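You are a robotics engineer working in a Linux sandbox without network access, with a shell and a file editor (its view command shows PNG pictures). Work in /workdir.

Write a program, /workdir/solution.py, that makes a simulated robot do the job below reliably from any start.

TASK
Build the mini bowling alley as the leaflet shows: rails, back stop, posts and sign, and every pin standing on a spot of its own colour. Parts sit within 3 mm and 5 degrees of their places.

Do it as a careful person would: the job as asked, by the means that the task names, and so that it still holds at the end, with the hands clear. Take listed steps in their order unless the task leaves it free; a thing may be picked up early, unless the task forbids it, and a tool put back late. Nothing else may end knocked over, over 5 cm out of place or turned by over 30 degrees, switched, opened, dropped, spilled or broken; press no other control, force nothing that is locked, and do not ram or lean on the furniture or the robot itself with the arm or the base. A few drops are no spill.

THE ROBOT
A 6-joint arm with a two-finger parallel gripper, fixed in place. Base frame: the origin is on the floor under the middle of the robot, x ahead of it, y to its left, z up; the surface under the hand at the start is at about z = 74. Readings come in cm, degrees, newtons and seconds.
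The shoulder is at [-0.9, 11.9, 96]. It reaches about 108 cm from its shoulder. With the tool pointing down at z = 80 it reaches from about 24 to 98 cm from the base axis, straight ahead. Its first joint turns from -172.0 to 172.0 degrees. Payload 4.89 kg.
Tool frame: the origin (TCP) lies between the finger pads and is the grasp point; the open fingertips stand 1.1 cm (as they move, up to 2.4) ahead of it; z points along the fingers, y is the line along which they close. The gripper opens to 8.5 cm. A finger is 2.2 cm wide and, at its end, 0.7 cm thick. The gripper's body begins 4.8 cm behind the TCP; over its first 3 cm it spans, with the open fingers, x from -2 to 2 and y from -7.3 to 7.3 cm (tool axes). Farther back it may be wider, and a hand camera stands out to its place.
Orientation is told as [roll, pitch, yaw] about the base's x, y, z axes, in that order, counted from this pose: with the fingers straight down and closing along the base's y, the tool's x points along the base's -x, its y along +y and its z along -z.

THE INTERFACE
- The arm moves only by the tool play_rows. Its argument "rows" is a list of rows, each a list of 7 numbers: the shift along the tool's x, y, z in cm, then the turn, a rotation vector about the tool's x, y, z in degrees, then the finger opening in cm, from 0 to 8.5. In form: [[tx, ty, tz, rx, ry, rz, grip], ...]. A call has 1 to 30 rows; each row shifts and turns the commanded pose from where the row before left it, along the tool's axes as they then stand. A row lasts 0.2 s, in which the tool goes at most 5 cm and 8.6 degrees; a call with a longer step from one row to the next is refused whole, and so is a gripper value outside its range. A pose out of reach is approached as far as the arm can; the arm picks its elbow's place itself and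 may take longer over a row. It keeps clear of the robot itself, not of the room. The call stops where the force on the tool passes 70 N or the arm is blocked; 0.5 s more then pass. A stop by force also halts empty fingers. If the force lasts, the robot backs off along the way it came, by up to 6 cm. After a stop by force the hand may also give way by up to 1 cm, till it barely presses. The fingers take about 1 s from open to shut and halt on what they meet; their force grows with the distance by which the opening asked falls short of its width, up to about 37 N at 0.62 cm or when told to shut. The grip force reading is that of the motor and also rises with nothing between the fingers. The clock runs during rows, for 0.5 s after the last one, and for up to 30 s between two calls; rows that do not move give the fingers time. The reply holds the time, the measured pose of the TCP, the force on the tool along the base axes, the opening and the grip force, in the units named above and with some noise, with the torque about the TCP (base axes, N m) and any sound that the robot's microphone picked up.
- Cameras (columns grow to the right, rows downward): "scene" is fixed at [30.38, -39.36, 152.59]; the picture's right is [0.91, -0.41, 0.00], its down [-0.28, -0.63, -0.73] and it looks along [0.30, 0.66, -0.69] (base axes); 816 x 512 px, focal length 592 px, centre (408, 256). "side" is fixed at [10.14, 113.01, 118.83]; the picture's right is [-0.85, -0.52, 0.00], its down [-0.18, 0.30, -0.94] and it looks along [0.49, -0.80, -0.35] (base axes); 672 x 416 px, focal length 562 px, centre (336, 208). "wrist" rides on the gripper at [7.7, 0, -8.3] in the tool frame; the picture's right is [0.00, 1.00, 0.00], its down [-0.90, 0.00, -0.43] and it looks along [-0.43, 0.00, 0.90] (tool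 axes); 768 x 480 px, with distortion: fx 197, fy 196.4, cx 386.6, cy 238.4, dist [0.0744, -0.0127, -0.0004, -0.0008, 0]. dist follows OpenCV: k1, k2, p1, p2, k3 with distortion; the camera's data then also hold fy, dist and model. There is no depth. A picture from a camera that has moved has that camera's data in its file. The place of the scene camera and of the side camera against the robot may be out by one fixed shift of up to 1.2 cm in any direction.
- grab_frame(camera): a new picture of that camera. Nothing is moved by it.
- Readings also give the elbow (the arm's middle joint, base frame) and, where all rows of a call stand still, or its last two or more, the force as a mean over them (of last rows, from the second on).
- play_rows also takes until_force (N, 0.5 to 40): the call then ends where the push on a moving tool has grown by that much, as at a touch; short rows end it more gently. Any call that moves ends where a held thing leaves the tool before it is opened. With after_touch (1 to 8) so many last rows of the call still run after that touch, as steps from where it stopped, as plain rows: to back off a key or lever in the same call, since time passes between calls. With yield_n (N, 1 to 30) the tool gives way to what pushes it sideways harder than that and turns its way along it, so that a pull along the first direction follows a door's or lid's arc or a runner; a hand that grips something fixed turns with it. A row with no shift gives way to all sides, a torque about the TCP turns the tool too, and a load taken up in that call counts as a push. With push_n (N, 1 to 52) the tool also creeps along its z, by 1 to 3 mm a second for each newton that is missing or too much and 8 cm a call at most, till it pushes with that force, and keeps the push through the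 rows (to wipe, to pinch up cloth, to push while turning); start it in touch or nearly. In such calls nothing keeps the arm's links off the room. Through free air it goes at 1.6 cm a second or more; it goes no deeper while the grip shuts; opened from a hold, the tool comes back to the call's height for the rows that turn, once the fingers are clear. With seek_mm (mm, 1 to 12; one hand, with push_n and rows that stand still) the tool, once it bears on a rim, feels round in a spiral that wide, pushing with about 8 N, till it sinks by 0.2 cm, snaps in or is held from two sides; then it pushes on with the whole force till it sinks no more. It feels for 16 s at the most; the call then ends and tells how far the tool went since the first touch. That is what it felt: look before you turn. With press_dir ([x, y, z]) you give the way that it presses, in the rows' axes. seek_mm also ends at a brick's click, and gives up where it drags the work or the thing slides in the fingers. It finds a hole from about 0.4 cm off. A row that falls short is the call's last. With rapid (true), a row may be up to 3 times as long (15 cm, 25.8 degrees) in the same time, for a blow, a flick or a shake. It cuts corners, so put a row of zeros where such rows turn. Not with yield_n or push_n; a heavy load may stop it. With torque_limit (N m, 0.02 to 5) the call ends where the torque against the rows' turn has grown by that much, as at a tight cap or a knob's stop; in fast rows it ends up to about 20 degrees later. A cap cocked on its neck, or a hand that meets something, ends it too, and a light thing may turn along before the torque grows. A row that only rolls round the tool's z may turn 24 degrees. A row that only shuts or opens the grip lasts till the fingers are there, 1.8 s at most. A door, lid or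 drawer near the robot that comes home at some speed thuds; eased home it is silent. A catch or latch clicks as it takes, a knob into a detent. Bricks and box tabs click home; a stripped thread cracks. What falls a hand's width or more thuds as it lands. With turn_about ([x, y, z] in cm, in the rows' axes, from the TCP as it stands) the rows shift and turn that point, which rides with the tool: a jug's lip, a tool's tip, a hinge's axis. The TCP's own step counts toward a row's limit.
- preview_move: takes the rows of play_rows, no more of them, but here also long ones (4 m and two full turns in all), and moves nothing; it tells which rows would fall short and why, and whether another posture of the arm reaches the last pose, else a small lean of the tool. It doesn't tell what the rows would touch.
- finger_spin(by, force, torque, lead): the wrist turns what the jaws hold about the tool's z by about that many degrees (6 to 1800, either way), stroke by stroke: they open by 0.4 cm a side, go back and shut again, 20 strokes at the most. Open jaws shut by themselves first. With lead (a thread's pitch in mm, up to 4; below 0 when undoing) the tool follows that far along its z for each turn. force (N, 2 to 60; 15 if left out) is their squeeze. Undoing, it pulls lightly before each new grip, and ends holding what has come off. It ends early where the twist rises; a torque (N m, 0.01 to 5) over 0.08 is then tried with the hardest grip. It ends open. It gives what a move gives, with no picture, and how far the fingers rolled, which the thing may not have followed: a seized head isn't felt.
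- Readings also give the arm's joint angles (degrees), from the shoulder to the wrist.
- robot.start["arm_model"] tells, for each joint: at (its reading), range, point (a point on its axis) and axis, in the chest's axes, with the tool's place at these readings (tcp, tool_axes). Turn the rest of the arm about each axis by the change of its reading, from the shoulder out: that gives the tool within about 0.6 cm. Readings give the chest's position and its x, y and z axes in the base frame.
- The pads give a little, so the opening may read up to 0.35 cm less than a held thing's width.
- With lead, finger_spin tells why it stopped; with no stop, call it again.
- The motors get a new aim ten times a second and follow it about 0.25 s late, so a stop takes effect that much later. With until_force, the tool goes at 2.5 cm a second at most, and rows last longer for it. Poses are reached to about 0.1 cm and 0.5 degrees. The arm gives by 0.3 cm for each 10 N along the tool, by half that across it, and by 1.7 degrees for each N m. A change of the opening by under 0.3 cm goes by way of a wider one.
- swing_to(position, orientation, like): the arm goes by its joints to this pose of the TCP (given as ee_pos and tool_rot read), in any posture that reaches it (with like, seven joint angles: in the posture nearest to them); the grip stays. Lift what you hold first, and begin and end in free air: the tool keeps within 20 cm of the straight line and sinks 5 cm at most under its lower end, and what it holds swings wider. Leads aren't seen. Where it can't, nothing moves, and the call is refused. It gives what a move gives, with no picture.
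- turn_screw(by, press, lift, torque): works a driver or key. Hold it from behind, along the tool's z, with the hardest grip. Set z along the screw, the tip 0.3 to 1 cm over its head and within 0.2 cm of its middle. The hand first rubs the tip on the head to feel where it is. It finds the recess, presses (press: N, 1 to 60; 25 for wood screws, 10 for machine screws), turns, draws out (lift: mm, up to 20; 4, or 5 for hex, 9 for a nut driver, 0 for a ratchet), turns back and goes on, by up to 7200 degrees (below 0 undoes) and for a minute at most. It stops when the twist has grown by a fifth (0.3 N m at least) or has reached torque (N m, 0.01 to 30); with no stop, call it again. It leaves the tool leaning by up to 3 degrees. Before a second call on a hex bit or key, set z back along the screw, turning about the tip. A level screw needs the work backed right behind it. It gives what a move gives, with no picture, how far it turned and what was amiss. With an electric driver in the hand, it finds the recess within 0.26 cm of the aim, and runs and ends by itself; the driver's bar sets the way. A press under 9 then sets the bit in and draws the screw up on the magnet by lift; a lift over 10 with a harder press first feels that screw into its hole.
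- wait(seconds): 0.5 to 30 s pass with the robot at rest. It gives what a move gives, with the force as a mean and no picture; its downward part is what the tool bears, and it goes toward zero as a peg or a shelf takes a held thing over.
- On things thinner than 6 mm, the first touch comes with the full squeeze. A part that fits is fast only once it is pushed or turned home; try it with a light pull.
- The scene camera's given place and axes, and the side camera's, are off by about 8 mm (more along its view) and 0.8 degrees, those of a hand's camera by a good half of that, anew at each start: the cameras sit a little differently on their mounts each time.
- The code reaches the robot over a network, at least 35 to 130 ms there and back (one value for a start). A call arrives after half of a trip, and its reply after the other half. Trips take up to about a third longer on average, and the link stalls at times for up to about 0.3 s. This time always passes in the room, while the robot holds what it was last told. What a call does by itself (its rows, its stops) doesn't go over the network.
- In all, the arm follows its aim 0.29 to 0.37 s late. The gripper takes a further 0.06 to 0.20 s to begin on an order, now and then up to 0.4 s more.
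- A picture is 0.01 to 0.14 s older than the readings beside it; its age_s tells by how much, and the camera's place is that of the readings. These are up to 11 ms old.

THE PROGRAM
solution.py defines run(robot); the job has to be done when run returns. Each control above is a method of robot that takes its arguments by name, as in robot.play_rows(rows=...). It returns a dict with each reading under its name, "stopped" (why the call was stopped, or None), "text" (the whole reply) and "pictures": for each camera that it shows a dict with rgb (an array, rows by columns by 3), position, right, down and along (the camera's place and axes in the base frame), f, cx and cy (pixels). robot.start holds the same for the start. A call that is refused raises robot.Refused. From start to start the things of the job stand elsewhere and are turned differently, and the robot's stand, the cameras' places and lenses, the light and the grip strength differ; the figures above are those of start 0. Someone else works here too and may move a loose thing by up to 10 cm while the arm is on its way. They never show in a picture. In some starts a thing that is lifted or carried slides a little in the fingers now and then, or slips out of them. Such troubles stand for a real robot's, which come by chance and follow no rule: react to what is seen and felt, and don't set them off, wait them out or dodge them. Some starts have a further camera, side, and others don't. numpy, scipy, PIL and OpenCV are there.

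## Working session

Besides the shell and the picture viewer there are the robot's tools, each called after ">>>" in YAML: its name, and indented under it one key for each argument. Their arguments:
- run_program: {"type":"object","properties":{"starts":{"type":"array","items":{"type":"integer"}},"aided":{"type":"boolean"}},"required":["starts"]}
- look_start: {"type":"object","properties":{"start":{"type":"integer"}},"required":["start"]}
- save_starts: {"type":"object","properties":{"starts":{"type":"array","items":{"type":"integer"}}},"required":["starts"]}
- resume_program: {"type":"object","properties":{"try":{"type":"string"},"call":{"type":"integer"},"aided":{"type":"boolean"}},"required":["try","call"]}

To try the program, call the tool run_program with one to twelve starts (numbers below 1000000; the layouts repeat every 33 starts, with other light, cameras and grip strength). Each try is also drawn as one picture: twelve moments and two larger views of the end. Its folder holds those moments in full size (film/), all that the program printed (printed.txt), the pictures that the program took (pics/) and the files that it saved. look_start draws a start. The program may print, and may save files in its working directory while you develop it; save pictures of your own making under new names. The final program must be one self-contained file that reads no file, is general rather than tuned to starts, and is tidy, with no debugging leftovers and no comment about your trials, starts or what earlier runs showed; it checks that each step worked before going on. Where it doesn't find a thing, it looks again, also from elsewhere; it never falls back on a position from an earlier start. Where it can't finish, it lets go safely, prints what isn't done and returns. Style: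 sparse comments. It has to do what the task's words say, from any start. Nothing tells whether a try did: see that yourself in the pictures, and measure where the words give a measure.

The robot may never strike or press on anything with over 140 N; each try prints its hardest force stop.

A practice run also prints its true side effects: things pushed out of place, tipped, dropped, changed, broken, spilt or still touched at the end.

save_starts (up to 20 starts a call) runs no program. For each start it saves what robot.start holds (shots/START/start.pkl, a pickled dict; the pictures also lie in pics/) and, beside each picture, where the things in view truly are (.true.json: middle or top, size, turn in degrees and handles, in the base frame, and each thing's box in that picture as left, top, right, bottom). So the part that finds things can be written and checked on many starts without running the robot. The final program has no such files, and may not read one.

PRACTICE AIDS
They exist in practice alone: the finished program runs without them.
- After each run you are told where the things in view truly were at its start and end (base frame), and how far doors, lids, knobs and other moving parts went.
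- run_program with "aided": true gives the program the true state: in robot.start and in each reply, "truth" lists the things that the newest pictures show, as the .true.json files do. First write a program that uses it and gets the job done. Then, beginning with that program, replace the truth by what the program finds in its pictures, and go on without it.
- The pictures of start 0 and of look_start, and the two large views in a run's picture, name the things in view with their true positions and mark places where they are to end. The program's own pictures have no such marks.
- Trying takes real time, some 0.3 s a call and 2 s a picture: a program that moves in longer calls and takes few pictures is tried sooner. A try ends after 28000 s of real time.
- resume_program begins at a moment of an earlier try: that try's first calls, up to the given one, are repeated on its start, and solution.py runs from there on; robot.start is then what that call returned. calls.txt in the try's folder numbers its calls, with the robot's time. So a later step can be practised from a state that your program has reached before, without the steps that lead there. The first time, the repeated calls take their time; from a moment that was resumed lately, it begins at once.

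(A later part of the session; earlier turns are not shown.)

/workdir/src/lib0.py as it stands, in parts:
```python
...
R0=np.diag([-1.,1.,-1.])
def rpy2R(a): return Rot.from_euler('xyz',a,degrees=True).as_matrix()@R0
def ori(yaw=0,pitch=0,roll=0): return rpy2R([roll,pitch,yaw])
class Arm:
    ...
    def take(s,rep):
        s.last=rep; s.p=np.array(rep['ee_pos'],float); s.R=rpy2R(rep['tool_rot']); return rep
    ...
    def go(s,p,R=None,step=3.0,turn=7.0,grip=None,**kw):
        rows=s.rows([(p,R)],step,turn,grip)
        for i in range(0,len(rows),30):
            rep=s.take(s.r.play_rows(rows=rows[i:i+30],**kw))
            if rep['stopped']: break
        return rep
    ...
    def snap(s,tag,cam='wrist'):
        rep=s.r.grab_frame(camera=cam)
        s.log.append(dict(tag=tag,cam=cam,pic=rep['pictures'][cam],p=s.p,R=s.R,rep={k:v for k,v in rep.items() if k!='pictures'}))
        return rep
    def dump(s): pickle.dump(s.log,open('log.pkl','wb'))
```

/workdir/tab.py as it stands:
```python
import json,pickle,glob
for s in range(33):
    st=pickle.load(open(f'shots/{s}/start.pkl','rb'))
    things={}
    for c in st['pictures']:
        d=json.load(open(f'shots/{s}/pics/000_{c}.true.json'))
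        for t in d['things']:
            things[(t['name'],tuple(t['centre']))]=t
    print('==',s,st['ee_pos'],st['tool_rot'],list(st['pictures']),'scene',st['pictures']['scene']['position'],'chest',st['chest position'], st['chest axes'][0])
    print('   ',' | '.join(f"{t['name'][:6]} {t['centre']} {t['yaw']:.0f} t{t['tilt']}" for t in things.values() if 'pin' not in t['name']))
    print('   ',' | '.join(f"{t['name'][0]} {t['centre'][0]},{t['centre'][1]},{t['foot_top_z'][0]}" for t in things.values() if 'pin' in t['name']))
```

```bash
cd /workdir; ls runs/004_start0 runs/004_start0/pics | head -80 | tr '\n' ' '; head -50 runs/004_start0/printed.txt; python3 -c "
import pickle,cv2,numpy as np
L=pickle.load(open('runs/004_start0/log.pkl','rb'))
ims=[l['pic']['rgb'][::-1,::-1,::-1] for l in L if l['tag']=='leaf']
ims=[cv2.resize(i[190:400,244:524],None,fx=2.2,fy=2.2,interpolation=cv2.INTER_CUBIC) for i in ims]
ims[3],ims[5]=ims[5],ims[3]
cv2.imwrite('v/a.png',np.vstack([np.hstack(ims[i:i+3]) for i in (0,3,6)]))
"
```

```text
runs/004_start0: calls.txt film film.png log.pkl pics printed.txt solution.py  runs/004_start0/pics: 000_scene.json 000_scene.png 000_side.json 000_side.png 000_wrist.json 000_wrist.png 002_wrist.json 002_wrist.png 005_wrist.json 005_wrist.png 007_wrist.json 007_wrist.png 009_wrist.json 009_wrist.png 012_wrist.json 012_wrist.png 014_wrist.json 014_wrist.png 016_wrist.json 016_wrist.png 019_wrist.json 019_wrist.png 021_wrist.json 021_wrist.png 023_wrist.json 023_wrist.png 028_wrist.json 028_wrist.png 031_wrist.json 031_wrist.png 033_wrist.json 033_wrist.png 035_wrist.json 035_wrist.png 038_wrist.json 038_wrist.png 040_wrist.json 040_wrist.png 042_wrist.json 042_wrist.png 045_wrist.json 045_wrist.png 047_wrist.json 047_wrist.png 048_scene.json 048_scene.png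 049_side.json 049_side.png 054_wrist.json 054_wrist.png 055_scene.json 055_scene.png 056_side.json 056_side.png 061_wrist.json 061_wrist.png 062_scene.json 062_scene.png 063_side.json 063_side.png 068_wrist.json 068_wrist.png 069_scene.json 069_scene.png 070_side.json 070_side.png start t 0.0 [32.16, 30.68, 101.57] [0.0, 0.0, 0.0] F [-0.2, 0.5, 0.2] T [0.01, 0.01, 0.04] op 8.51 0.1 q [30.1, -12.7, 0.0, 120.1, 107.3, 90.0, 30.1] None ['scene', 'wrist', 'side']
time: 2.4
ee_pos: [55.11, 30.07, 102.0]
tool_rot: [0.0, 0.1, 0.0]
ft_force: [-0.2, 0.3, 0.7]
wrist_torque: [0.02, 0.05, 0.02]
opening: 8.51
gripper_force: 0.1
joint angles: [18.0, 11.6, 0.0, 95.3, 106.8, 90.0, 18.0]
elbow: [13.67, 3.4, 137.74]
joints allow a turn about the tool's z of: [150.0, -190.0]
chest position: [-0.01, 0.02, 96.0]
chest axes: [[1.0, -0.0001, -0.0001], [0.0001, 1.0, 0.0], [0.0001, 0.0, 1.0]]
 t 2.4 [55.11, 30.07, 102.0] [0.0, 0.1, 0.0] F [-0.2, 0.3, 0.7] T [0.02, 0.05, 0.02] op 8.51 0.1 q [18.0, 11.6, 0.0, 95.3, 106.8, 90.0, 18.0] None []
taken
leaf t 5.9 [89.99, 38.08, 108.23] [0.1, -54.6, -0.2] F [-0.2, -0.7, 0.5] T [-0.01, 0.04, -0.01] op 8.51 0.0 q [20.4, 45.0, 0.0, 62.5, 160.3, 106.6, 12.3] None []
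leaf t 7.8 [89.95, 23.87, 108.32] [-0.2, -55.5, 0.2] F [0.3, 0.8, -0.4] T [0.01, 0.02, 0.05] op 8.51 0.1 q [9.2, 36.9, 0.0, 77.4, 169.5, 97.6, 5.1] None []
leaf t 9.6 [89.91, 10.08, 108.34] [0.1, -55.1, -0.1] F [-0.1, -0.3, 0.6] T [0.01, -0.01, 0.01] op 8.51 0.1 q [-3.0, 32.5, 0.0, 84.7, 172.3, 87.4, -1.7] None []
leaf t 11.1 [86.35, 9.87, 100.59] [0.1, -55.3, -0.1] F [0.5, -0.8, 0.0] T [0.01, 0.0, -0.01] op 8.51 0.1 q [-3.4, 34.2, 0.0, 95.4, 184.8, 87.2, -1.9] None []
leaf t 13.0 [86.26, 24.22, 100.27] [-0.4, -54.3, 0.2] F [0.5, 0.3, 0.1] T [0.0, -0.03, -0.02] op 8.51 0.0 q [10.0, 38.2, 0.0, 87.8, 180.0, 98.3, 5.8] None []
leaf t 14.9 [86.49, 38.03, 100.52] [0.1, -55.0, -0.2] F [0.1, -0.5, 1.2] T [-0.03, -0.04, -0.01] op 8.51 0.1 q [21.3, 45.4, 0.0, 74.2, 172.7, 107.3, 12.7] None []
leaf t 16.3 [82.95, 37.94, 92.48] [0.4, -55.2, 0.2] F [0.3, -0.4, 0.0] T [-0.04, -0.01, 0.01] op 8.51 0.0 q [22.2, 48.3, 0.0, 83.2, 184.8, 107.5, 12.9] None []
leaf t 18.2 [82.66, 24.03, 92.16] [0.3, -55.2, -0.3] F [0.5, 0.1, 0.4] T [0.0, -0.01, 0.01] op 8.51 0.1 q [10.4, 42.4, 0.0, 96.6, 193.8, 98.4, 6.1] None []
leaf t 20.1 [83.1, 10.04, 92.46] [-0.7, -55.0, 0.5] F [0.1, -1.2, -0.5] T [0.05, 0.02, 0.01] op 8.51 0.1 q [-3.3, 38.9, 0.0, 103.1, 197.1, 87.6, -2.2] None []
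top t 27.0 [55.82, 8.06, 88.12] [0.3, -0.3, 0.1] F [-0.3, 0.2, 0.6] T [0.02, 0.05, 0.01] op 8.51 0.0 q [-6.4, 11.7, 0.0, 118.6, 130.5, 89.6, -6.5] None []
top t 28.7 [66.2, 7.92, 87.81] [-0.3, 0.1, 0.1] F [-0.6, -0.4, 0.7] T [0.0, 0.01, 0.01] op 8.51 0.0 q [-5.1, 24.1, 0.0, 101.4, 125.4, 90.3, -5.2] None []
top t 30.4 [75.95, 8.03, 88.1] [0.1, 0.1, 0.1] F [0.7, -0.1, 0.0] T [-0.02, 0.02, 0.02] op 8.51 0.1 q [-4.5, 35.3, 0.0, 82.7, 117.8, 89.9, -4.6] None []
top t 33.0 [55.86, 22.24, 87.71] [0.0, -0.1, 0.1] F [0.2, 0.2, -0.7] T [-0.04, -0.03, 0.0] op 8.51 0.1 q [9.8, 17.1, 0.0, 112.1, 129.3, 90.0, 9.7] None []
top t 34.7 [66.1, 21.91, 88.13] [0.1, 0.2, -0.4] F [0.9, 0.2, 1.1] T [0.02, 0.0, 0.02] op 8.51 0.0 q [7.9, 27.6, 0.0, 95.3, 122.8, 89.9, 8.3] None []
top t 36.4 [76.19, 21.95, 88.03] [-0.3, 0.0, 0.1] F [0.0, -0.4, 0.5] T [-0.03, 0.01, 0.0] op 8.51 0.1 q [6.9, 39.2, 0.0, 76.0, 115.2, 90.3, 6.9] None []
top t 39.2 [56.2, 37.8, 87.92] [0.1, -0.3, 0.0] F [-0.3, -0.8, 0.5] T [-0.02, 0.0, 0.02] op 8.51 0.1 q [24.7, 26.3, 0.0, 97.8, 124.5, 90.0, 24.7] None []
top t 40.9 [65.67, 38.22, 88.23] [0.0, 0.1, 0.0] F [-0.4, 0.0, 0.9] T [0.01, 0.02, 0.02] op 8.51 0.1 q [21.7, 35.7, 0.0, 81.7, 117.3, 89.9, 21.7] None []
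top t 42.6 [76.2, 37.95, 87.9] [0.0, 0.1, 0.0] F [0.1, -0.5, -0.3] T [-0.01, 0.01, 0.0] op 8.51 0.0 q [18.7, 47.9, 0.0, 60.6, 108.3, 89.9, 18.7] None []
rear t 49.2 [65.11, -5.93, 92.83] [-0.4, 0.3, 0.0] F [0.4, 0.4, -0.3] T [0.02, 0.0, 0.01] op 8.51 0.0 q [-18.6, 18.9, 0.0, 100.3, 119.0, 90.5, -18.6] None []
rear t 55.6 [65.06, -5.92, 93.03] [0.3, -0.1, -90.2] F [-0.7, 0.4, -0.2] T [0.0, 0.0, -0.02] op 8.51 0.0 q [-18.8, 18.5, 0.0, 100.7, 119.5, 90.0, 71.4] None []
rear t 62.3 [64.97, -6.05, 99.94] [-0.5, -0.2, 165.7] F [0.5, 0.3, 0.0] T [0.02, -0.02, 0.0] op 8.51 0.2 q [-19.1, 14.7, 0.0, 94.5, 109.0, 89.5, 175.2] None []
```

View /workdir/v/a.png

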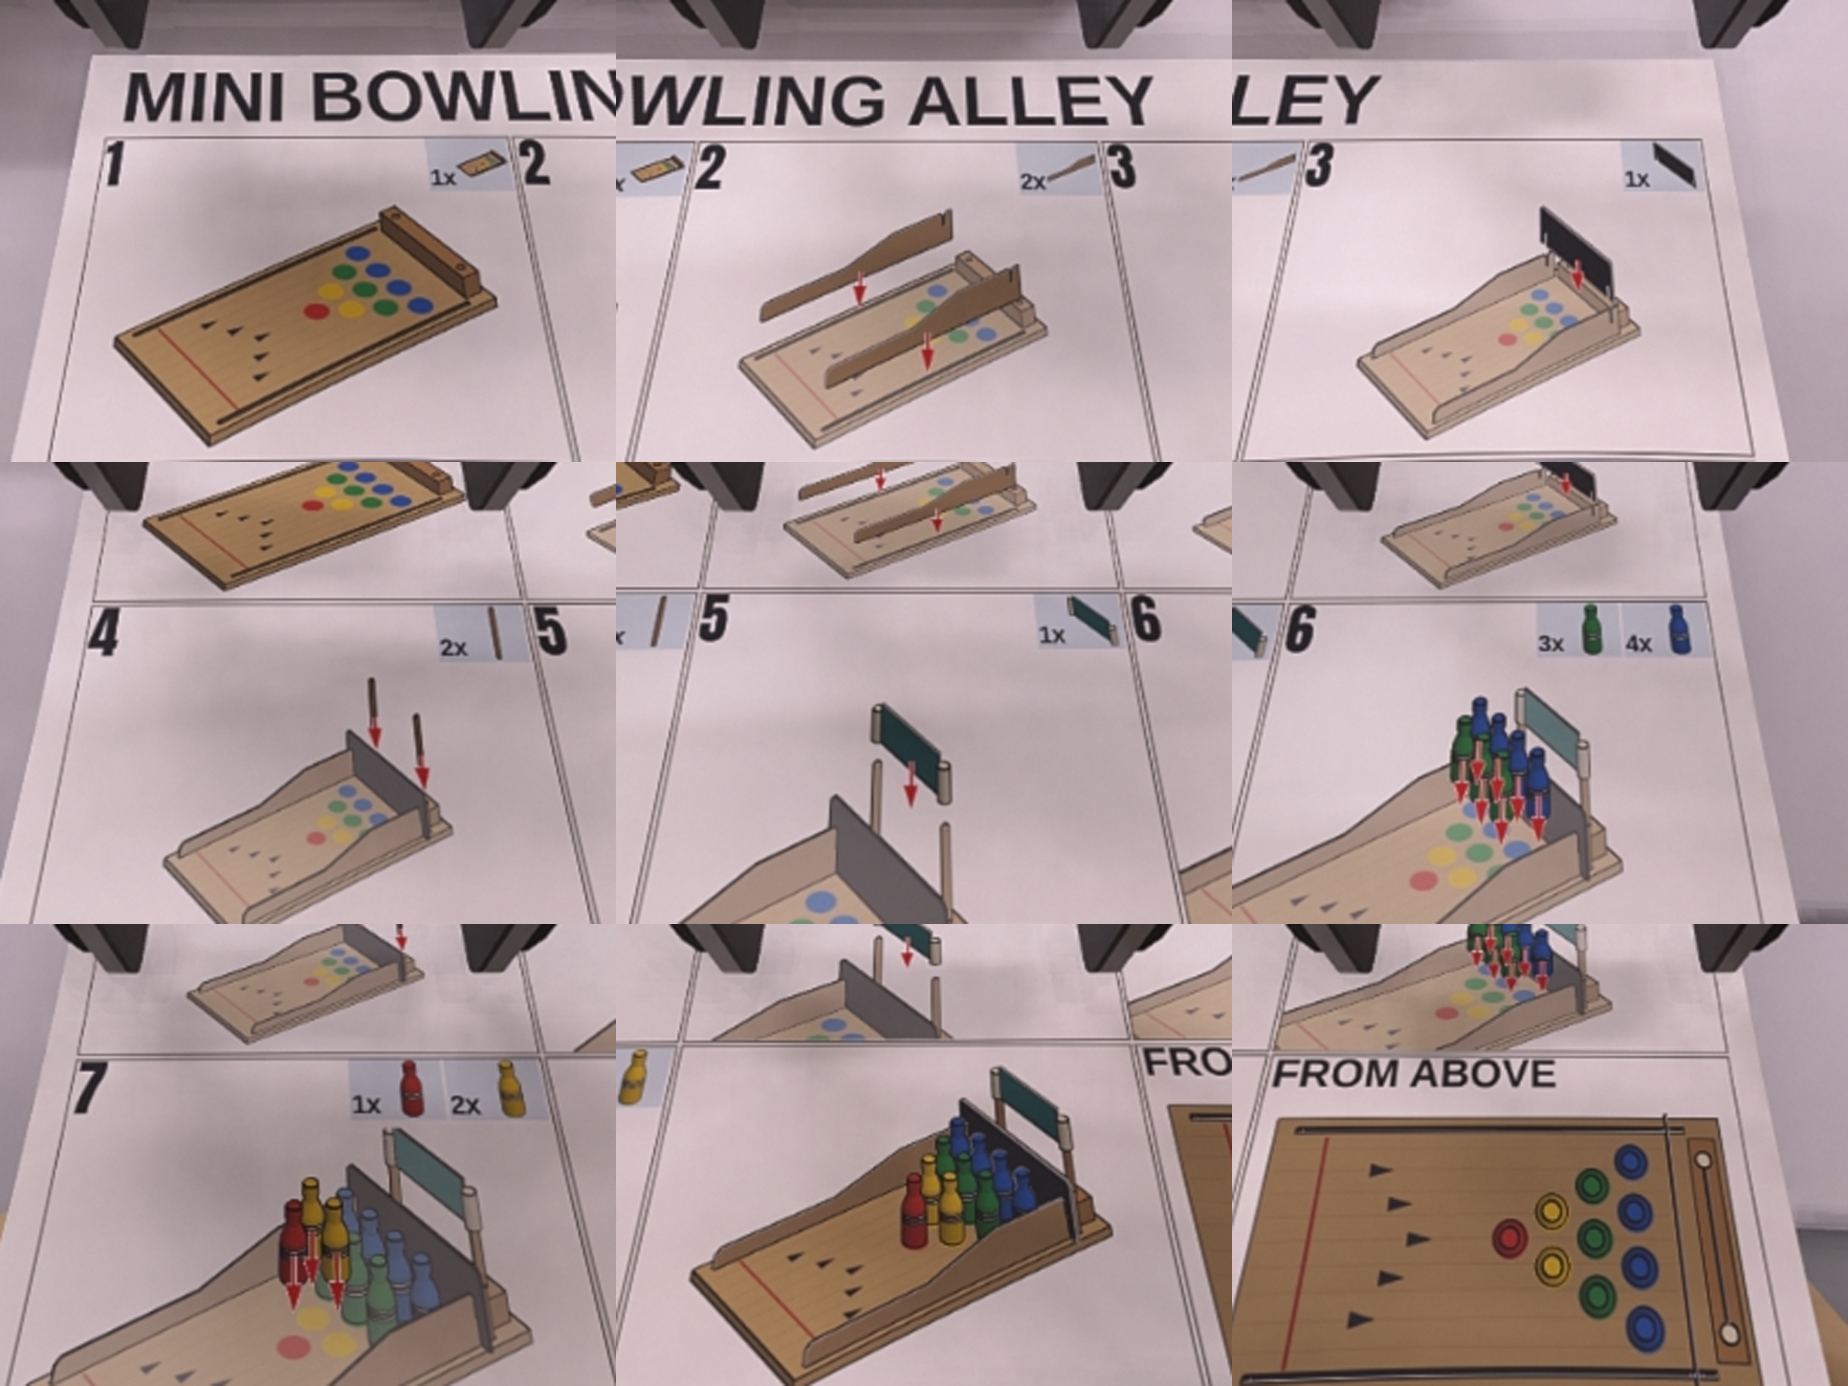

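```bash
cd /workdir; python3 -c "
import pickle,cv2,numpy as np
L=pickle.load(open('runs/004_start0/log.pkl','rb'))
T=[l['pic']['rgb'][:,:,::-1] for l in L if l['tag']=='top']
Rr=[l['pic']['rgb'][:,:,::-1] for l in L if l['tag']=='rear']
ims=[T[1],T[4],Rr[0],Rr[1]]
ims=[cv2.resize(i,None,fx=1.25,fy=1.25,interpolation=cv2.INTER_CUBIC) for i in ims]
cv2.imwrite('v/a.png',np.vstack([np.hstack(ims[i:i+2]) for i in (0,2)]))
S=[l['pic']['rgb'][:,:,::-1] for l in L if l['tag']=='side']
C=[l['pic']['rgb'][:,:,::-1] for l in L if l['tag']=='scene']
ims=[cv2.resize(S[1][0:200,300:520],None,fx=3,fy=3,interpolation=cv2.INTER_CUBIC),cv2.resize(S[2][0:200,300:520],None,fx=3,fy=3,interpolation=cv2.INTER_CUBIC),cv2.resize(C[1][110:410,450:750],None,fx=2,fy=2,interpolation=cv2.INTER_CUBIC)]
cv2.imwrite('v/b.png',np.hstack(ims))
print(L[-1]['rep'].keys()); print(L[-3]['rep'])
" | cut -c1-1500; tail -8 runs/004_start0/calls.txt | cut -c1-300
```

```text
dict_keys(['stopped', 'text', 'taken', 'truth'])
{'stopped': None, 'text': 'taken', 'taken': '', 'truth': [{'name': 'side rail', 'centre': [71.8, 26.0, 78.2], 'size': [38.4, 0.3, 6.1], 'yaw': -90.0, 'tilt': 0, 'foot_top_z': [75.2, 81.3]}, {'name': 'side rail', 'centre': [76.0, 26.0, 78.2], 'size': [38.4, 0.3, 6.1], 'yaw': -90.0, 'tilt': 0, 'foot_top_z': [75.2, 81.3]}, {'name': 'back stop', 'centre': [65.0, -0.5, 79.3], 'size': [22.8, 0.3, 8.2], 'yaw': 0.0, 'tilt': 0, 'foot_top_z': [75.2, 83.4]}, {'name': 'dowel post', 'centre': [60.0, -12.5, 81.6], 'size': [1.0, 1.0, 13.5], 'yaw': -90.0, 'tilt': 0, 'foot_top_z': [74.9, 88.4]}, {'name': 'dowel post', 'centre': [66.0, -12.5, 81.6], 'size': [1.0, 1.0, 13.5], 'yaw': -90.0, 'tilt': 0, 'foot_top_z': [74.9, 88.4]}, {'name': 'strike sign', 'centre': [67.3, -4.2, 77.6], 'size': [15.6, 1.6, 5.5], 'yaw':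 6.0, 'tilt': 0, 'foot_top_z': [74.9, 80.4]}, {'name': 'red bottle pin', 'centre': [48.0, 53.3, 79.1], 'size': [3.0, 2.9, 8.5], 'yaw': -6.0, 'tilt': 0, 'foot_top_z': [74.9, 83.4]}, {'name': 'yellow bottle pin', 'centre': [62.5, 74.8, 78.2], 'size': [3.0, 2.9, 8.5], 'yaw': -15.0, 'tilt': 0, 'foot_top_z': [74.0, 82.5]}, {'name': 'yellow bottle pin', 'centre': [55.8, 65.5, 79.1], 'size': [3.0, 2.9, 8.5], 'yaw': -90.0, 'tilt': 0, 'foot_top_z': [74.9, 83.4]}, {'name': 'green bottle pin', 'centre': [60.5, 52.5, 79.1], 'size': [3.0, 2.9, 8.5], 'yaw': 59.0, 'tilt': 0, 'foot_top_z': [74.9, 83.4]}, {'name': 'green bottle pin', 'centre': [74.0, 54.4, 79.1], 'size': [3.0, 2.9, 8.5], 'yaw': 80.0, '
55 57.4 s play_rows
56 61.4 s play_rows
57 62.3 s play_rows
58 62.4 s grab_frame
59 62.5 s grab_frame
60 62.7 s grab_frame
61 63.6 s play_rows
62 64.6 s play_rows
```

View /workdir/v/a.png

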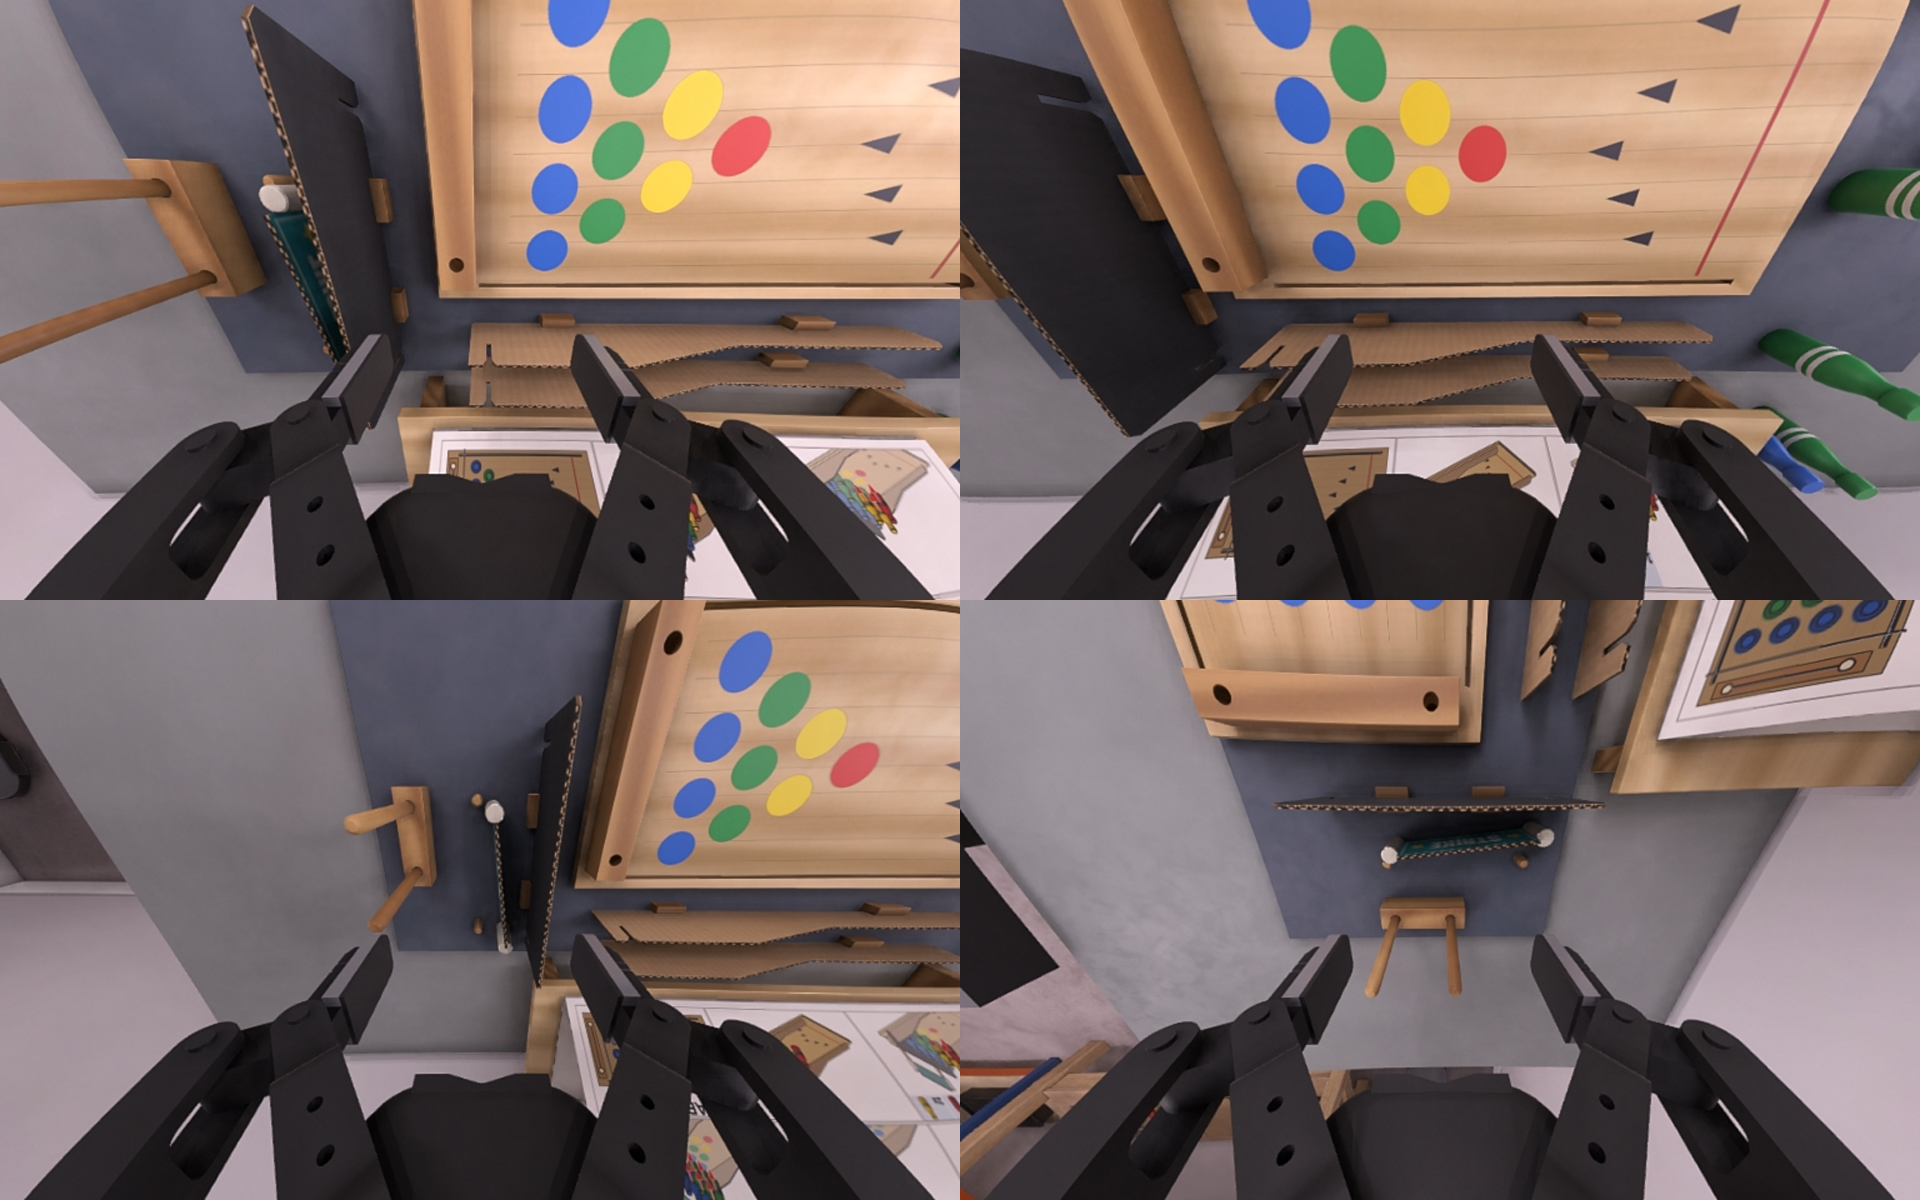

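View /workdir/v/b.png

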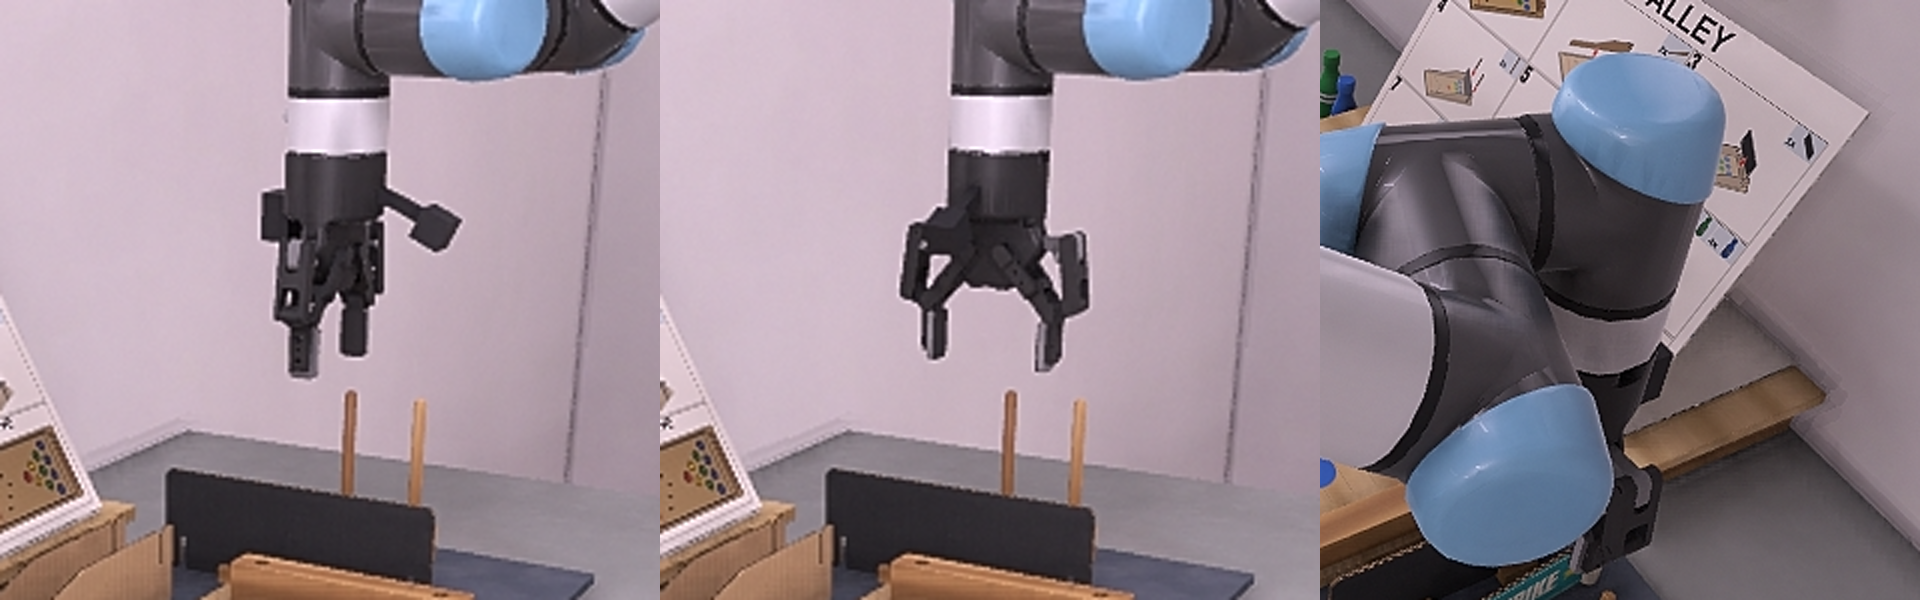

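```bash
cd /workdir
python3 -c "
import pickle,numpy as np
exec(open('src/lib0.py').read())
for s in range(0,33,4):
    st=pickle.load(open(f'shots/{s}/start.pkl','rb'));w=st['pictures']['wrist'];R=rpy2R(st['tool_rot'])
    C=np.array([w['right'],w['down'],w['along']]).T
    print(s,np.round(R.T@(w['position']-np.array(st['ee_pos'])),2),np.round(Rot.from_matrix(R.T@C).as_euler('xyz',degrees=True),2),w['f'],w['fy'],w['cx'],w['cy'],w['dist'],w['rgb'].shape, st['pictures']['scene']['rgb'].shape,st['pictures']['scene']['f'], st['pictures']['side']['position'])
"
cat > src/cam0.py <<'E'
class Cam:
    def __init__(s,pic,mount=None):
        s.rgb=pic['rgb']; s.h,s.w=s.rgb.shape[:2]
        s.p0=np.array(pic['position'],float)
        s.R0=Rot.from_matrix(np.array([pic['right'],pic['down'],pic['along']],float).T).as_matrix()
        s.K=np.array([[pic['f'],0,pic['cx']],[0,pic.get('fy',pic['f']),pic['cy']],[0,0,1.]])
        s.dist=np.array(pic.get('dist',[0]*5),float)
        s.fix(np.zeros(6) if mount is None else mount)
    def fix(s,m):
        s.p=s.p0+s.R0@m[:3]; s.R=s.R0@Rot.from_rotvec(m[3:6]).as_matrix(); return s
    def px(s,P):
        q=(np.asarray(P,float)-s.p)@s.R
        z=np.maximum(q[...,2],1e-3); x=q[...,0]/z; y=q[...,1]/z; r2=x*x+y*y
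        k1,k2,p1,p2,k3=s.dist; rc=np.minimum(r2,5.)
        g=1+rc*(k1+rc*(k2+rc*k3))
        return np.stack([(x*g+2*p1*x*y+p2*(r2+2*x*x))*s.K[0,0]+s.K[0,2],(y*g+p1*(r2+2*y*y)+2*p2*x*y)*s.K[1,1]+s.K[1,2]],-1)
    def norm(s,uv):
        uv=np.asarray(uv,float)
        n=cv2.undistortPointsIter(uv.reshape(-1,1,2),s.K,s.dist,None,None,(3,30,1e-7)).reshape(uv.shape)
        return np.concatenate([n,np.ones(uv.shape[:-1]+(1,))],-1)
    def ray(s,uv): return s.norm(uv)@s.R.T
    def on(s,uv,z):
        d=s.ray(uv); return s.p+d*((z-s.p[2])/d[...,2:3])
    def sample(s,P,img=None):
        uv=s.px(P).astype(np.float32)
        return cv2.remap(s.rgb if img is None else img,uv[...,0],uv[...,1],cv2.INTER_CUBIC)
E
cat > ba1.py <<'E'
exec(open('src/lib0.py').read());exec(open('src/cam0.py').read())
from scipy.optimize import least_squares
L=pickle.load(open('runs/004_start0/log.pkl','rb'))
cams=[Cam(l['pic']) for l in L if l['tag'] in('top','rear','first')]
def grid(x0,x1,y0,y1,z,st):
    X,Y=np.meshgrid(np.arange(x0,x1,st),np.arange(y0,y1,st)); return np.stack([X,Y,0*X+z],-1)
obs=[]
st=0.04
G=grid(45,70,5,30,76.1,st)
for i,c in enumerate(cams):
    o=c.sample(G); hsv=cv2.cvtColor(o,cv2.COLOR_RGB2HSV)
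    f=o.astype(float)+1
    for name,m in (('b',f[...,2]>1.25*f[...,0]),('g',(f[...,1]>1.0*f[...,0])&(f[...,1]>1.1*f[...,2])),('r',f[...,0]>2*f[...,1]),('y',(f[...,1]>2.0*f[...,2])&(f[...,1]>0.7*f[...,0]))):
        n,lab,stt,ce=cv2.connectedComponentsWithStats(m.astype(np.uint8))
        for k in range(1,n):
            A=stt[k,4]*st*st; w,h=stt[k,2]*st,stt[k,3]*st
            if 8<A<14 and abs(w-h)<0.25 and A/(w*h)>0.75:
                P=np.array([45+ce[k,0]*st,5+ce[k,1]*st,76.1]); uv=c.px(P)
                if 15<uv[0]<750 and 25<uv[1]<300: obs.append((i,name,P,uv,A))
pts=[];idx=[]
for o in obs:
    for j,p in enumerate(pts):
        if np.linalg.norm(p-o[2])<2: idx.append(j);break
    else: pts.append(o[2]);idx.append(len(pts)-1)
print(len(obs),len(pts),np.mean([2*np.sqrt(o[4]/np.pi) for o in obs]))
def res(v):
    m=v[:6]; P=np.c_[v[7:].reshape(-1,2),np.full(len(pts),v[6])]
    for c in cams:c.fix(m)
    return np.concatenate([cams[o[0]].px(P[j])-o[3] for o,j in zip(obs,idx)]+[m[:3]*0.5,m[3:]*20])
r=least_squares(res,np.r_[np.zeros(6),76.1,np.array(pts)[:,:2].ravel()],loss='soft_l1',f_scale=0.5)
print(r.x[:3],np.degrees(r.x[3:6]),r.x[6]);print(np.round(r.x[7:].reshape(-1,2),2));print(np.std(r.fun))
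print(np.sqrt(np.diag(np.linalg.inv(r.jac.T@r.jac)))[:9]*np.std(r.fun))
f=r.fun[:-6].reshape(-1,2)
for i in range(len(cams)):
    k=[j for j,o in enumerate(obs) if o[0]==i]
    if k: print(i,len(k),np.round(f[k].mean(0),2),np.round(f[k].std(0),2))
np.save('mount4.npy',r.x[:6])
E
python3 ba1.py
```

```text
0 [ 7.71  0.05 -8.27] [-2.541e+01 -8.000e-02  8.993e+01] 197.0 196.4 386.6 238.4 [ 0.0744 -0.0127 -0.0004 -0.0008  0.    ] (480, 768, 3) (512, 816, 3) 592.4 [ 10.14 113.01 118.83]
4 [ 7.69 -0.08 -8.26] [-2.548e+01 -3.000e-02  8.999e+01] 197.0 196.4 386.6 238.4 [ 0.0744 -0.0127 -0.0004 -0.0008  0.    ] (480, 768, 3) (512, 816, 3) 471.9 [-73.92  45.74 148.71]
8 [ 7.73  0.03 -8.28] [-2.549e+01 -2.000e-02  9.006e+01] 197.0 196.4 386.6 238.4 [ 0.0744 -0.0127 -0.0004 -0.0008  0.    ] (480, 768, 3) (512, 816, 3) 499.7 [  5.14 -45.23 112.21]
12 [ 7.65 -0.02 -8.3 ] [-2.542e+01 -2.000e-02  9.002e+01] 197.0 196.4 386.6 238.4 [ 0.0744 -0.0127 -0.0004 -0.0008  0.    ] (480, 768, 3) (512, 816, 3) 555.4 [-20.11 113.24 147.03]
16 [ 7.46 -0.06 -7.82] [-2.555e+01  1.000e-02  9.001e+01] 197.0 196.4 386.6 238.4 [ 0.0744 -0.0127 -0.0004 -0.0008  0.    ] (480, 768, 3) (512, 816, 3) 703.4 [-11.03 -80.63 130.86]
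20 [ 7.67 -0.07 -8.28] [-2.545e+01  4.000e-02  8.992e+01] 197.0 196.4 386.6 238.4 [ 0.0744 -0.0127 -0.0004 -0.0008  0.    ] (480, 768, 3) (512, 816, 3) 514.6 [-28.52 -72.29 118.14]
24 [ 7.69 -0.05 -8.27] [-2.547e+01  4.000e-02  8.993e+01] 197.0 196.4 386.6 238.4 [ 0.0744 -0.0127 -0.0004 -0.0008  0.    ] (480, 768, 3) (512, 816, 3) 484.1 [  4.27 -40.1  122.08]
28 [ 7.65  0.03 -8.28] [-25.51  -0.14  90.07] 197.0 196.4 386.6 238.4 [ 0.0744 -0.0127 -0.0004 -0.0008  0.    ] (480, 768, 3) (512, 816, 3) 504.5 [-20.01 122.97 121.42]
32 [ 7.64 -0.06 -8.29] [-2.544e+01  4.000e-02  8.997e+01] 197.0 196.4 386.6 238.4 [ 0.0744 -0.0127 -0.0004 -0.0008  0.    ] (480, 768, 3) (512, 816, 3) 540.7 [ 15.03 111.49 112.6 ]
77 10 3.318967877870722
[0.02196372 0.19321196 0.51611505] [-0.1369354   0.32724678  0.10651034] 75.77490784980009
[[50.54 13.13]
 [55.07 13.13]
 [59.55 13.13]
 [64.06 13.13]
 [52.82 17.03]
 [57.31 17.03]
 [61.81 17.03]
 [57.31 24.83]
 [55.08 20.92]
 [59.57 20.92]]
0.12257264980648788
[7.88379362e-03 9.88192384e-02 2.05194534e-01 2.71723141e-04
 1.30097538e-04 1.16275799e-04 2.27810486e-01 7.99080993e-03
 8.30837693e-03]
0 10 [0.14 0.02] [0.04 0.06]
1 9 [-0.03 -0.01] [0.08 0.05]
2 6 [-0.09 -0.  ] [0.03 0.05]
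3 2 [-0.2   0.24] [0.05 0.05]
4 9 [0.05 0.03] [0.06 0.07]
5 9 [-0.   -0.11] [0.04 0.04]
6 1 [-0.23 -0.19] [0. 0.]
7 10 [-0.06  0.24] [0.12 0.05]
8 9 [ 0.1  -0.19] [0.08 0.04]
9 1 [-0.06 -0.02] [0. 0.]
10 7 [0.05 0.02] [0.06 0.05]
12 4 [ 0.01 -0.  ] [0.06 0.02]
```

```bash
cd /workdir; python3 -c "
import pickle,numpy as np
exec(open('src/lib0.py').read())
L=pickle.load(open('runs/004_start0/log.pkl','rb'))
for l in L[::2]:
    if l['cam']!='wrist': continue
    w=l['pic'];R=l['R']
    C=np.array([w['right'],w['down'],w['along']]).T
    print(np.round(R.T@(w['position']-l['p']),2),np.round(Rot.from_matrix(R.T@C).as_euler('xyz',degrees=True),2),w['age_s'],w['position'])
for s in range(0,33):
    st=pickle.load(open(f'shots/{s}/start.pkl','rb'));w=st['pictures']['wrist'];R=rpy2R(st['tool_rot'])
    print(s,np.round(R.T@(w['position']-np.array(st['ee_pos'])),2),end='; ')
"
cat > src/e2.py <<'E'
def run(robot):
    a=Arm(robot)
    cp,cR=a.p.copy(),a.R.copy()
    def cmd(p,R,tag,step=3.0,turn=7.0,extra=0):
        nonlocal cp,cR
        a.p,a.R=cp,cR
        rows=a.rows([(p,R)],step,turn)+[[0,0,0,0,0,0,a.grip]]*extra
        a.take(robot.play_rows(rows=rows)); cp,cR=np.array(p,float),R
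        rep(tag)
    def rep(tag):
        print(tag,a.last['time'],np.round(a.p-cp,2),np.round(np.degrees(Rot.from_matrix(a.R@cR.T).as_rotvec()),2))
    cmd([55,20,92],ori(),'long')
    for i in range(3): a.take(robot.wait(seconds=0.5)); rep('wait')
    for i in range(3): cmd([55,20,92],ori(),'zero')
    for d in ([5,0,0],[5,5,0],[0,5,0],[0,0,0],[0,0,-3],[0,0,0],[5,0,0],[5,5,0],[0,5,0],[0,0,0],[0,0,-3],[0,0,0]):
        cmd(np.array([55,20,92])+d,ori(),str(d))
    for d in (.05,.1,.15,.2,.25,.3,.25,.2,.15,.1,0): cmd([55+d,20,92],ori(),'x%.2f'%d)
    for d in (.1,.2,.3,.4,.5,.4,.3,.2,.1,0): cmd([55,20,92],ori(d),'yaw%.2f'%d)
    for d in (1,2,3,2,1,0): cmd([55,20,92-d],ori(),'slow z%.2f'%d,step=0.25)
    for k in range(3):
        a.snap('same'); 
    for yaw,pi,ro in [(0,0,0),(0,25,0),(0,-20,0),(0,0,25),(0,0,-25),(90,0,0),(90,20,0),(90,0,20),(-90,0,0),(-90,20,0),(-90,0,-20),(45,10,10),(-45,-10,10),(150,0,0)]:
        R=Rot.from_euler('xy',[ro,pi],degrees=True).as_matrix()@ori(yaw)
        look=R@np.array([-0.05,0,1.]); cam=np.array([57.3,18,76])-21*look
        a.go(cam-R@np.array([7.7,0,-8.3]),R); a.take(robot.wait(seconds=0.5)); a.snap('cal')
    a.go([58,25,95],ori(90))
    for x,y in [(47,10),(47,43),(57,43),(67,43),(67,10),(57,10),(57,26)]:
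        R=ori(90); a.go(np.array([x,y+3,95.5])-R@np.array([7.7,0,-8.3]),R); a.take(robot.wait(seconds=0.5)); a.snap('board')
    a.go([58,25,95],ori(0))
    R=ori(0,-30)
    for y in (9,17,26,35,43):
        a.go([68,y,87],R); a.take(robot.wait(seconds=0.5)); a.snap('rail')
    a.go([60,25,98],ori(-90))
    R=Rot.from_euler('x',-30,degrees=True).as_matrix()@ori(-90)
    for x in (55,65,73):
        a.go([x,3,89],R); a.take(robot.wait(seconds=0.5)); a.snap('back')
    a.go([60,20,100],ori(0))
    a.dump()
E
cat src/lib0.py src/e2.py > solution.py
```

```text
[ 7.77  0.05 -8.29] [-2.547e+01 -7.000e-02  8.993e+01] 0.034 [ 47.35  30.12 110.3 ]
[ 7.74  0.03 -8.31] [-2.541e+01 -2.000e-02  8.995e+01] 0.041 [ 78.72  23.89 106.65]
[ 7.75  0.02 -8.32] [-2.532e+01 -1.000e-02  8.993e+01] 0.034 [75.1   9.9  98.95]
[ 7.72  0.01 -8.31] [-25.44   0.1   89.91] 0.047 [75.25 38.06 98.96]
[ 7.73  0.05 -8.32] [-2.544e+01  1.000e-02  8.990e+01] 0.039 [71.41 24.1  90.56]
[ 7.75  0.02 -8.27] [-2.541e+01 -7.000e-02  8.995e+01] 0.049 [48.03  8.02 96.35]
[ 7.76  0.02 -8.3 ] [-2.546e+01 -5.000e-02  8.995e+01] 0.031 [68.2   8.02 96.41]
[ 7.73  0.02 -8.22] [-2.551e+01 -7.000e-02  8.996e+01] 0.04 [58.4  21.97 96.38]
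[ 7.72  0.02 -8.25] [-2.535e+01 -1.000e-02  8.992e+01] 0.028 [48.44 37.81 96.13]
[ 7.74 -0.02 -8.27] [-2.549e+01 -3.000e-02  8.992e+01] 0.041 [68.47 37.93 96.18]
[ 7.72 -0.05 -8.28] [-2.557e+01 -7.000e-02  8.994e+01] 0.045 [ 64.99   1.81 101.3 ]
0 [ 7.71  0.05 -8.27]; 1 [ 7.62  0.01 -8.27]; 2 [ 7.64  0.   -8.28]; 3 [ 7.72 -0.06 -8.26]; 4 [ 7.69 -0.08 -8.26]; 5 [ 7.69 -0.03 -8.27]; 6 [ 7.73 -0.05 -8.27]; 7 [ 7.69  0.1  -8.23]; 8 [ 7.73  0.03 -8.28]; 9 [ 7.66  0.04 -8.28]; 10 [ 7.73 -0.05 -8.29]; 11 [ 7.69  0.05 -8.28]; 12 [ 7.65 -0.02 -8.3 ]; 13 [ 7.63  0.01 -8.1 ]; 14 [ 7.68 -0.06 -8.25]; 15 [ 7.68  0.03 -8.26]; 16 [ 7.46 -0.06 -7.82]; 17 [ 7.67  0.02 -8.28]; 18 [ 7.73 -0.04 -8.28]; 19 [ 7.71  0.02 -8.28]; 20 [ 7.67 -0.07 -8.28]; 21 [ 7.74 -0.05 -8.29]; 22 [ 7.6   0.   -8.21]; 23 [ 7.63  0.03 -8.27]; 24 [ 7.69 -0.05 -8.27]; 25 [ 7.68  0.07 -8.29]; 26 [ 7.64 -0.02 -8.26]; 27 [ 7.64  0.02 -8.26]; 28 [ 7.65  0.03 -8.28]; 29 [ 7.75 -0.01 -8.28]; 30 [ 7.72 -0.01 -8.28]; 31 [ 7.74 -0.02 -8.27]; 32 [ 7.64 -0.06 -8.29]; 
```

>>> run_program:
  starts: [0]
  aided: true

```text
start 0: the program ran to its end; ended at 158 s after 140 calls; force stops 0; side effects: none; picture: runs/005_start0/film.png
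truly, at the start (base frame, cm): side rail middle [71.8, 26.0, 78.2], turned -90.0 degrees; side rail middle [76.0, 26.0, 78.2], turned -90.0 degrees; back stop middle [65.0, -0.5, 79.3], turned 0.0 degrees; dowel post middle [60.0, -12.5, 81.6], turned -90.0 degrees; dowel post middle [66.0, -12.5, 81.6], turned -90.0 degrees; strike sign middle [67.3, -4.2, 77.6], turned 6.0 degrees; red bottle pin middle [48.0, 53.3, 79.1], turned -6.0 degrees; yellow bottle pin middle [62.5, 74.8, 78.2], turned -15.0 degrees; yellow bottle pin middle [55.8, 65.5, 79.1], turned -90.0 degrees; green bottle pin middle [60.5, 52.5, 79.1], turned 59.0 degrees; green bottle pin middle [74.0, 54.4, 79.1], turned 80.0 degrees; green bottle pin middle [85.1, 59.3, 78.2], turned 179.0 degrees; blue bottle pin middle [41.3, 69.2, 78.2], turned -18.0 degrees; blue bottle pin middle [49.1, 64.3, 79.1], turned 152.0 degrees; blue bottle pin middle [84.1, 54.1, 78.2], turned 52.0 degrees; blue bottle pin middle [57.2, 57.9, 79.1], turned -145.0 degrees
truly, at the end (base frame, cm): side rail middle [71.8, 26.0, 78.2], turned -90.0 degrees; side rail middle [76.0, 26.0, 78.2], turned -90.0 degrees; back stop middle [65.0, -0.5, 79.3], turned 0.0 degrees; dowel post middle [60.0, -12.5, 81.6], turned -90.0 degrees; dowel post middle [66.0, -12.5, 81.6], turned -90.0 degrees; strike sign middle [67.3, -4.2, 77.6], turned 6.0 degrees; red bottle pin middle [48.0, 53.3, 79.1], turned -6.0 degrees; yellow bottle pin middle [62.5, 74.8, 78.2], turned -15.0 degrees; yellow bottle pin middle [55.8, 65.5, 79.1], turned -90.0 degrees; green bottle pin middle [60.5, 52.5, 79.1], turned 59.0 degrees; green bottle pin middle [74.0, 54.4, 79.1], turned 80.0 degrees; green bottle pin middle [85.1, 59.3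, 78.2], turned 179.0 degrees; blue bottle pin middle [41.3, 69.2, 78.2], turned -18.0 degrees; blue bottle pin middle [49.1, 64.3, 79.1], turned 152.0 degrees; blue bottle pin middle [84.1, 54.1, 78.2], turned 52.0 degrees; blue bottle pin middle [57.2, 57.9, 79.1], turned -145.0 degrees
long 2.5 [ 0.13  0.03 -0.01] [0.  0.1 0. ]
wait 3.6 [ 0.08  0.04 -0.01] [0. 0. 0.]
wait 4.8 [ 0.08  0.04 -0.01] [0. 0. 0.]
wait 5.9 [ 0.08  0.04 -0.01] [0. 0. 0.]
zero 6.8 [ 0.08  0.04 -0.01] [0. 0. 0.]
zero 7.7 [ 0.08  0.04 -0.01] [0. 0. 0.]
zero 8.7 [ 0.08  0.04 -0.01] [0. 0. 0.]
[5, 0, 0] 9.8 [ 0.   -0.16  0.12] [0.  0.1 0. ]
[5, 5, 0] 10.9 [-0.09 -0.11  0.01] [-0.2  0.   0. ]
[0, 5, 0] 12.1 [ 0.04 -0.13  0.19] [ 0.  -0.1  0. ]
[0, 0, 0] 13.2 [ 0.15 -0.14  0.18] [0.1 0.  0. ]
[0, 0, -3] 14.1 [ 0.04 -0.04  0.17] [0.  0.1 0. ]
[0, 0, 0] 15.1 [ 0.02 -0.04  0.1 ] [0. 0. 0.]
[5, 0, 0] 16.2 [-0.06  0.   -0.11] [0.  0.1 0. ]
[5, 5, 0] 17.3 [ 0.14 -0.18 -0.1 ] [-0.1  0.1  0. ]
[0, 5, 0] 18.4 [ 0.02 -0.05 -0.04] [ 0.  -0.1  0. ]
[0, 0, 0] 19.6 [-0.05  0.05  0.09] [0.1 0.  0. ]
[0, 0, -3] 20.6 [0.   0.14 0.03] [0.  0.1 0. ]
[0, 0, 0] 21.6 [-0.09  0.19  0.11] [ 0.  -0.1  0. ]
x0.05 22.5 [-0.03  0.16  0.11] [0. 0. 0.]
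x0.10 23.4 [0.01 0.12 0.12] [0. 0. 0.]
x0.15 24.4 [ 0.02 -0.02  0.01] [0. 0. 0.]
x0.20 25.3 [-0.04  0.    0.03] [0. 0. 0.]
x0.25 26.2 [-0.09  0.    0.03] [0. 0. 0.]
x0.30 27.1 [ 0.06 -0.06  0.03] [0. 0. 0.]
x0.25 28.1 [ 0.12 -0.06  0.04] [0. 0. 0.]
x0.20 29.0 [ 0.05 -0.05  0.04] [0. 0. 0.]
x0.15 29.9 [ 0.1  -0.05  0.04] [0. 0. 0.]
x0.10 30.9 [ 0.04 -0.1   0.06] [0. 0. 0.]
x0.00 31.8 [ 0.03 -0.03  0.05] [0. 0. 0.]
yaw0.10 32.7 [ 0.03 -0.03  0.05] [ 0.   0.  -0.1]
yaw0.20 33.7 [ 0.03 -0.05 -0.05] [ 0.   0.  -0.2]
yaw0.30 34.6 [ 0.03 -0.05 -0.06] [ 0.   0.  -0.3]
yaw0.40 35.5 [ 0.03 -0.05 -0.05] [0.  0.  0.1]
yaw0.50 36.5 [ 0.03 -0.05 -0.05] [0. 0. 0.]
yaw0.40 37.4 [ 0.03 -0.05 -0.05] [0.  0.  0.1]
yaw0.30 38.3 [ 0.03 -0.05 -0.05] [0.  0.  0.2]
yaw0.20 39.2 [ 0.03 -0.05  0.06] [ 0.   0.  -0.2]
yaw0.10 40.2 [ 0.12 -0.08 -0.05] [ 0.   0.  -0.1]
yaw0.00 41.1 [ 0.12 -0.08 -0.04] [0. 0. 0.]
slow z1.00 42.6 [ 0.1  -0.08 -0.02] [0. 0. 0.]
slow z2.00 44.2 [ 0.07  0.07 -0.07] [0. 0. 0.]
slow z3.00 45.7 [ 0.02 -0.02  0.09] [0. 0. 0.]
slow z2.00 47.2 [ 0.02 -0.13  0.06] [0. 0. 0.]
slow z1.00 48.7 [ 0.15 -0.01  0.1 ] [0. 0. 0.]
slow z0.00 50.3 [ 0.06 -0.01 -0.03] [0. 0. 0.]
```

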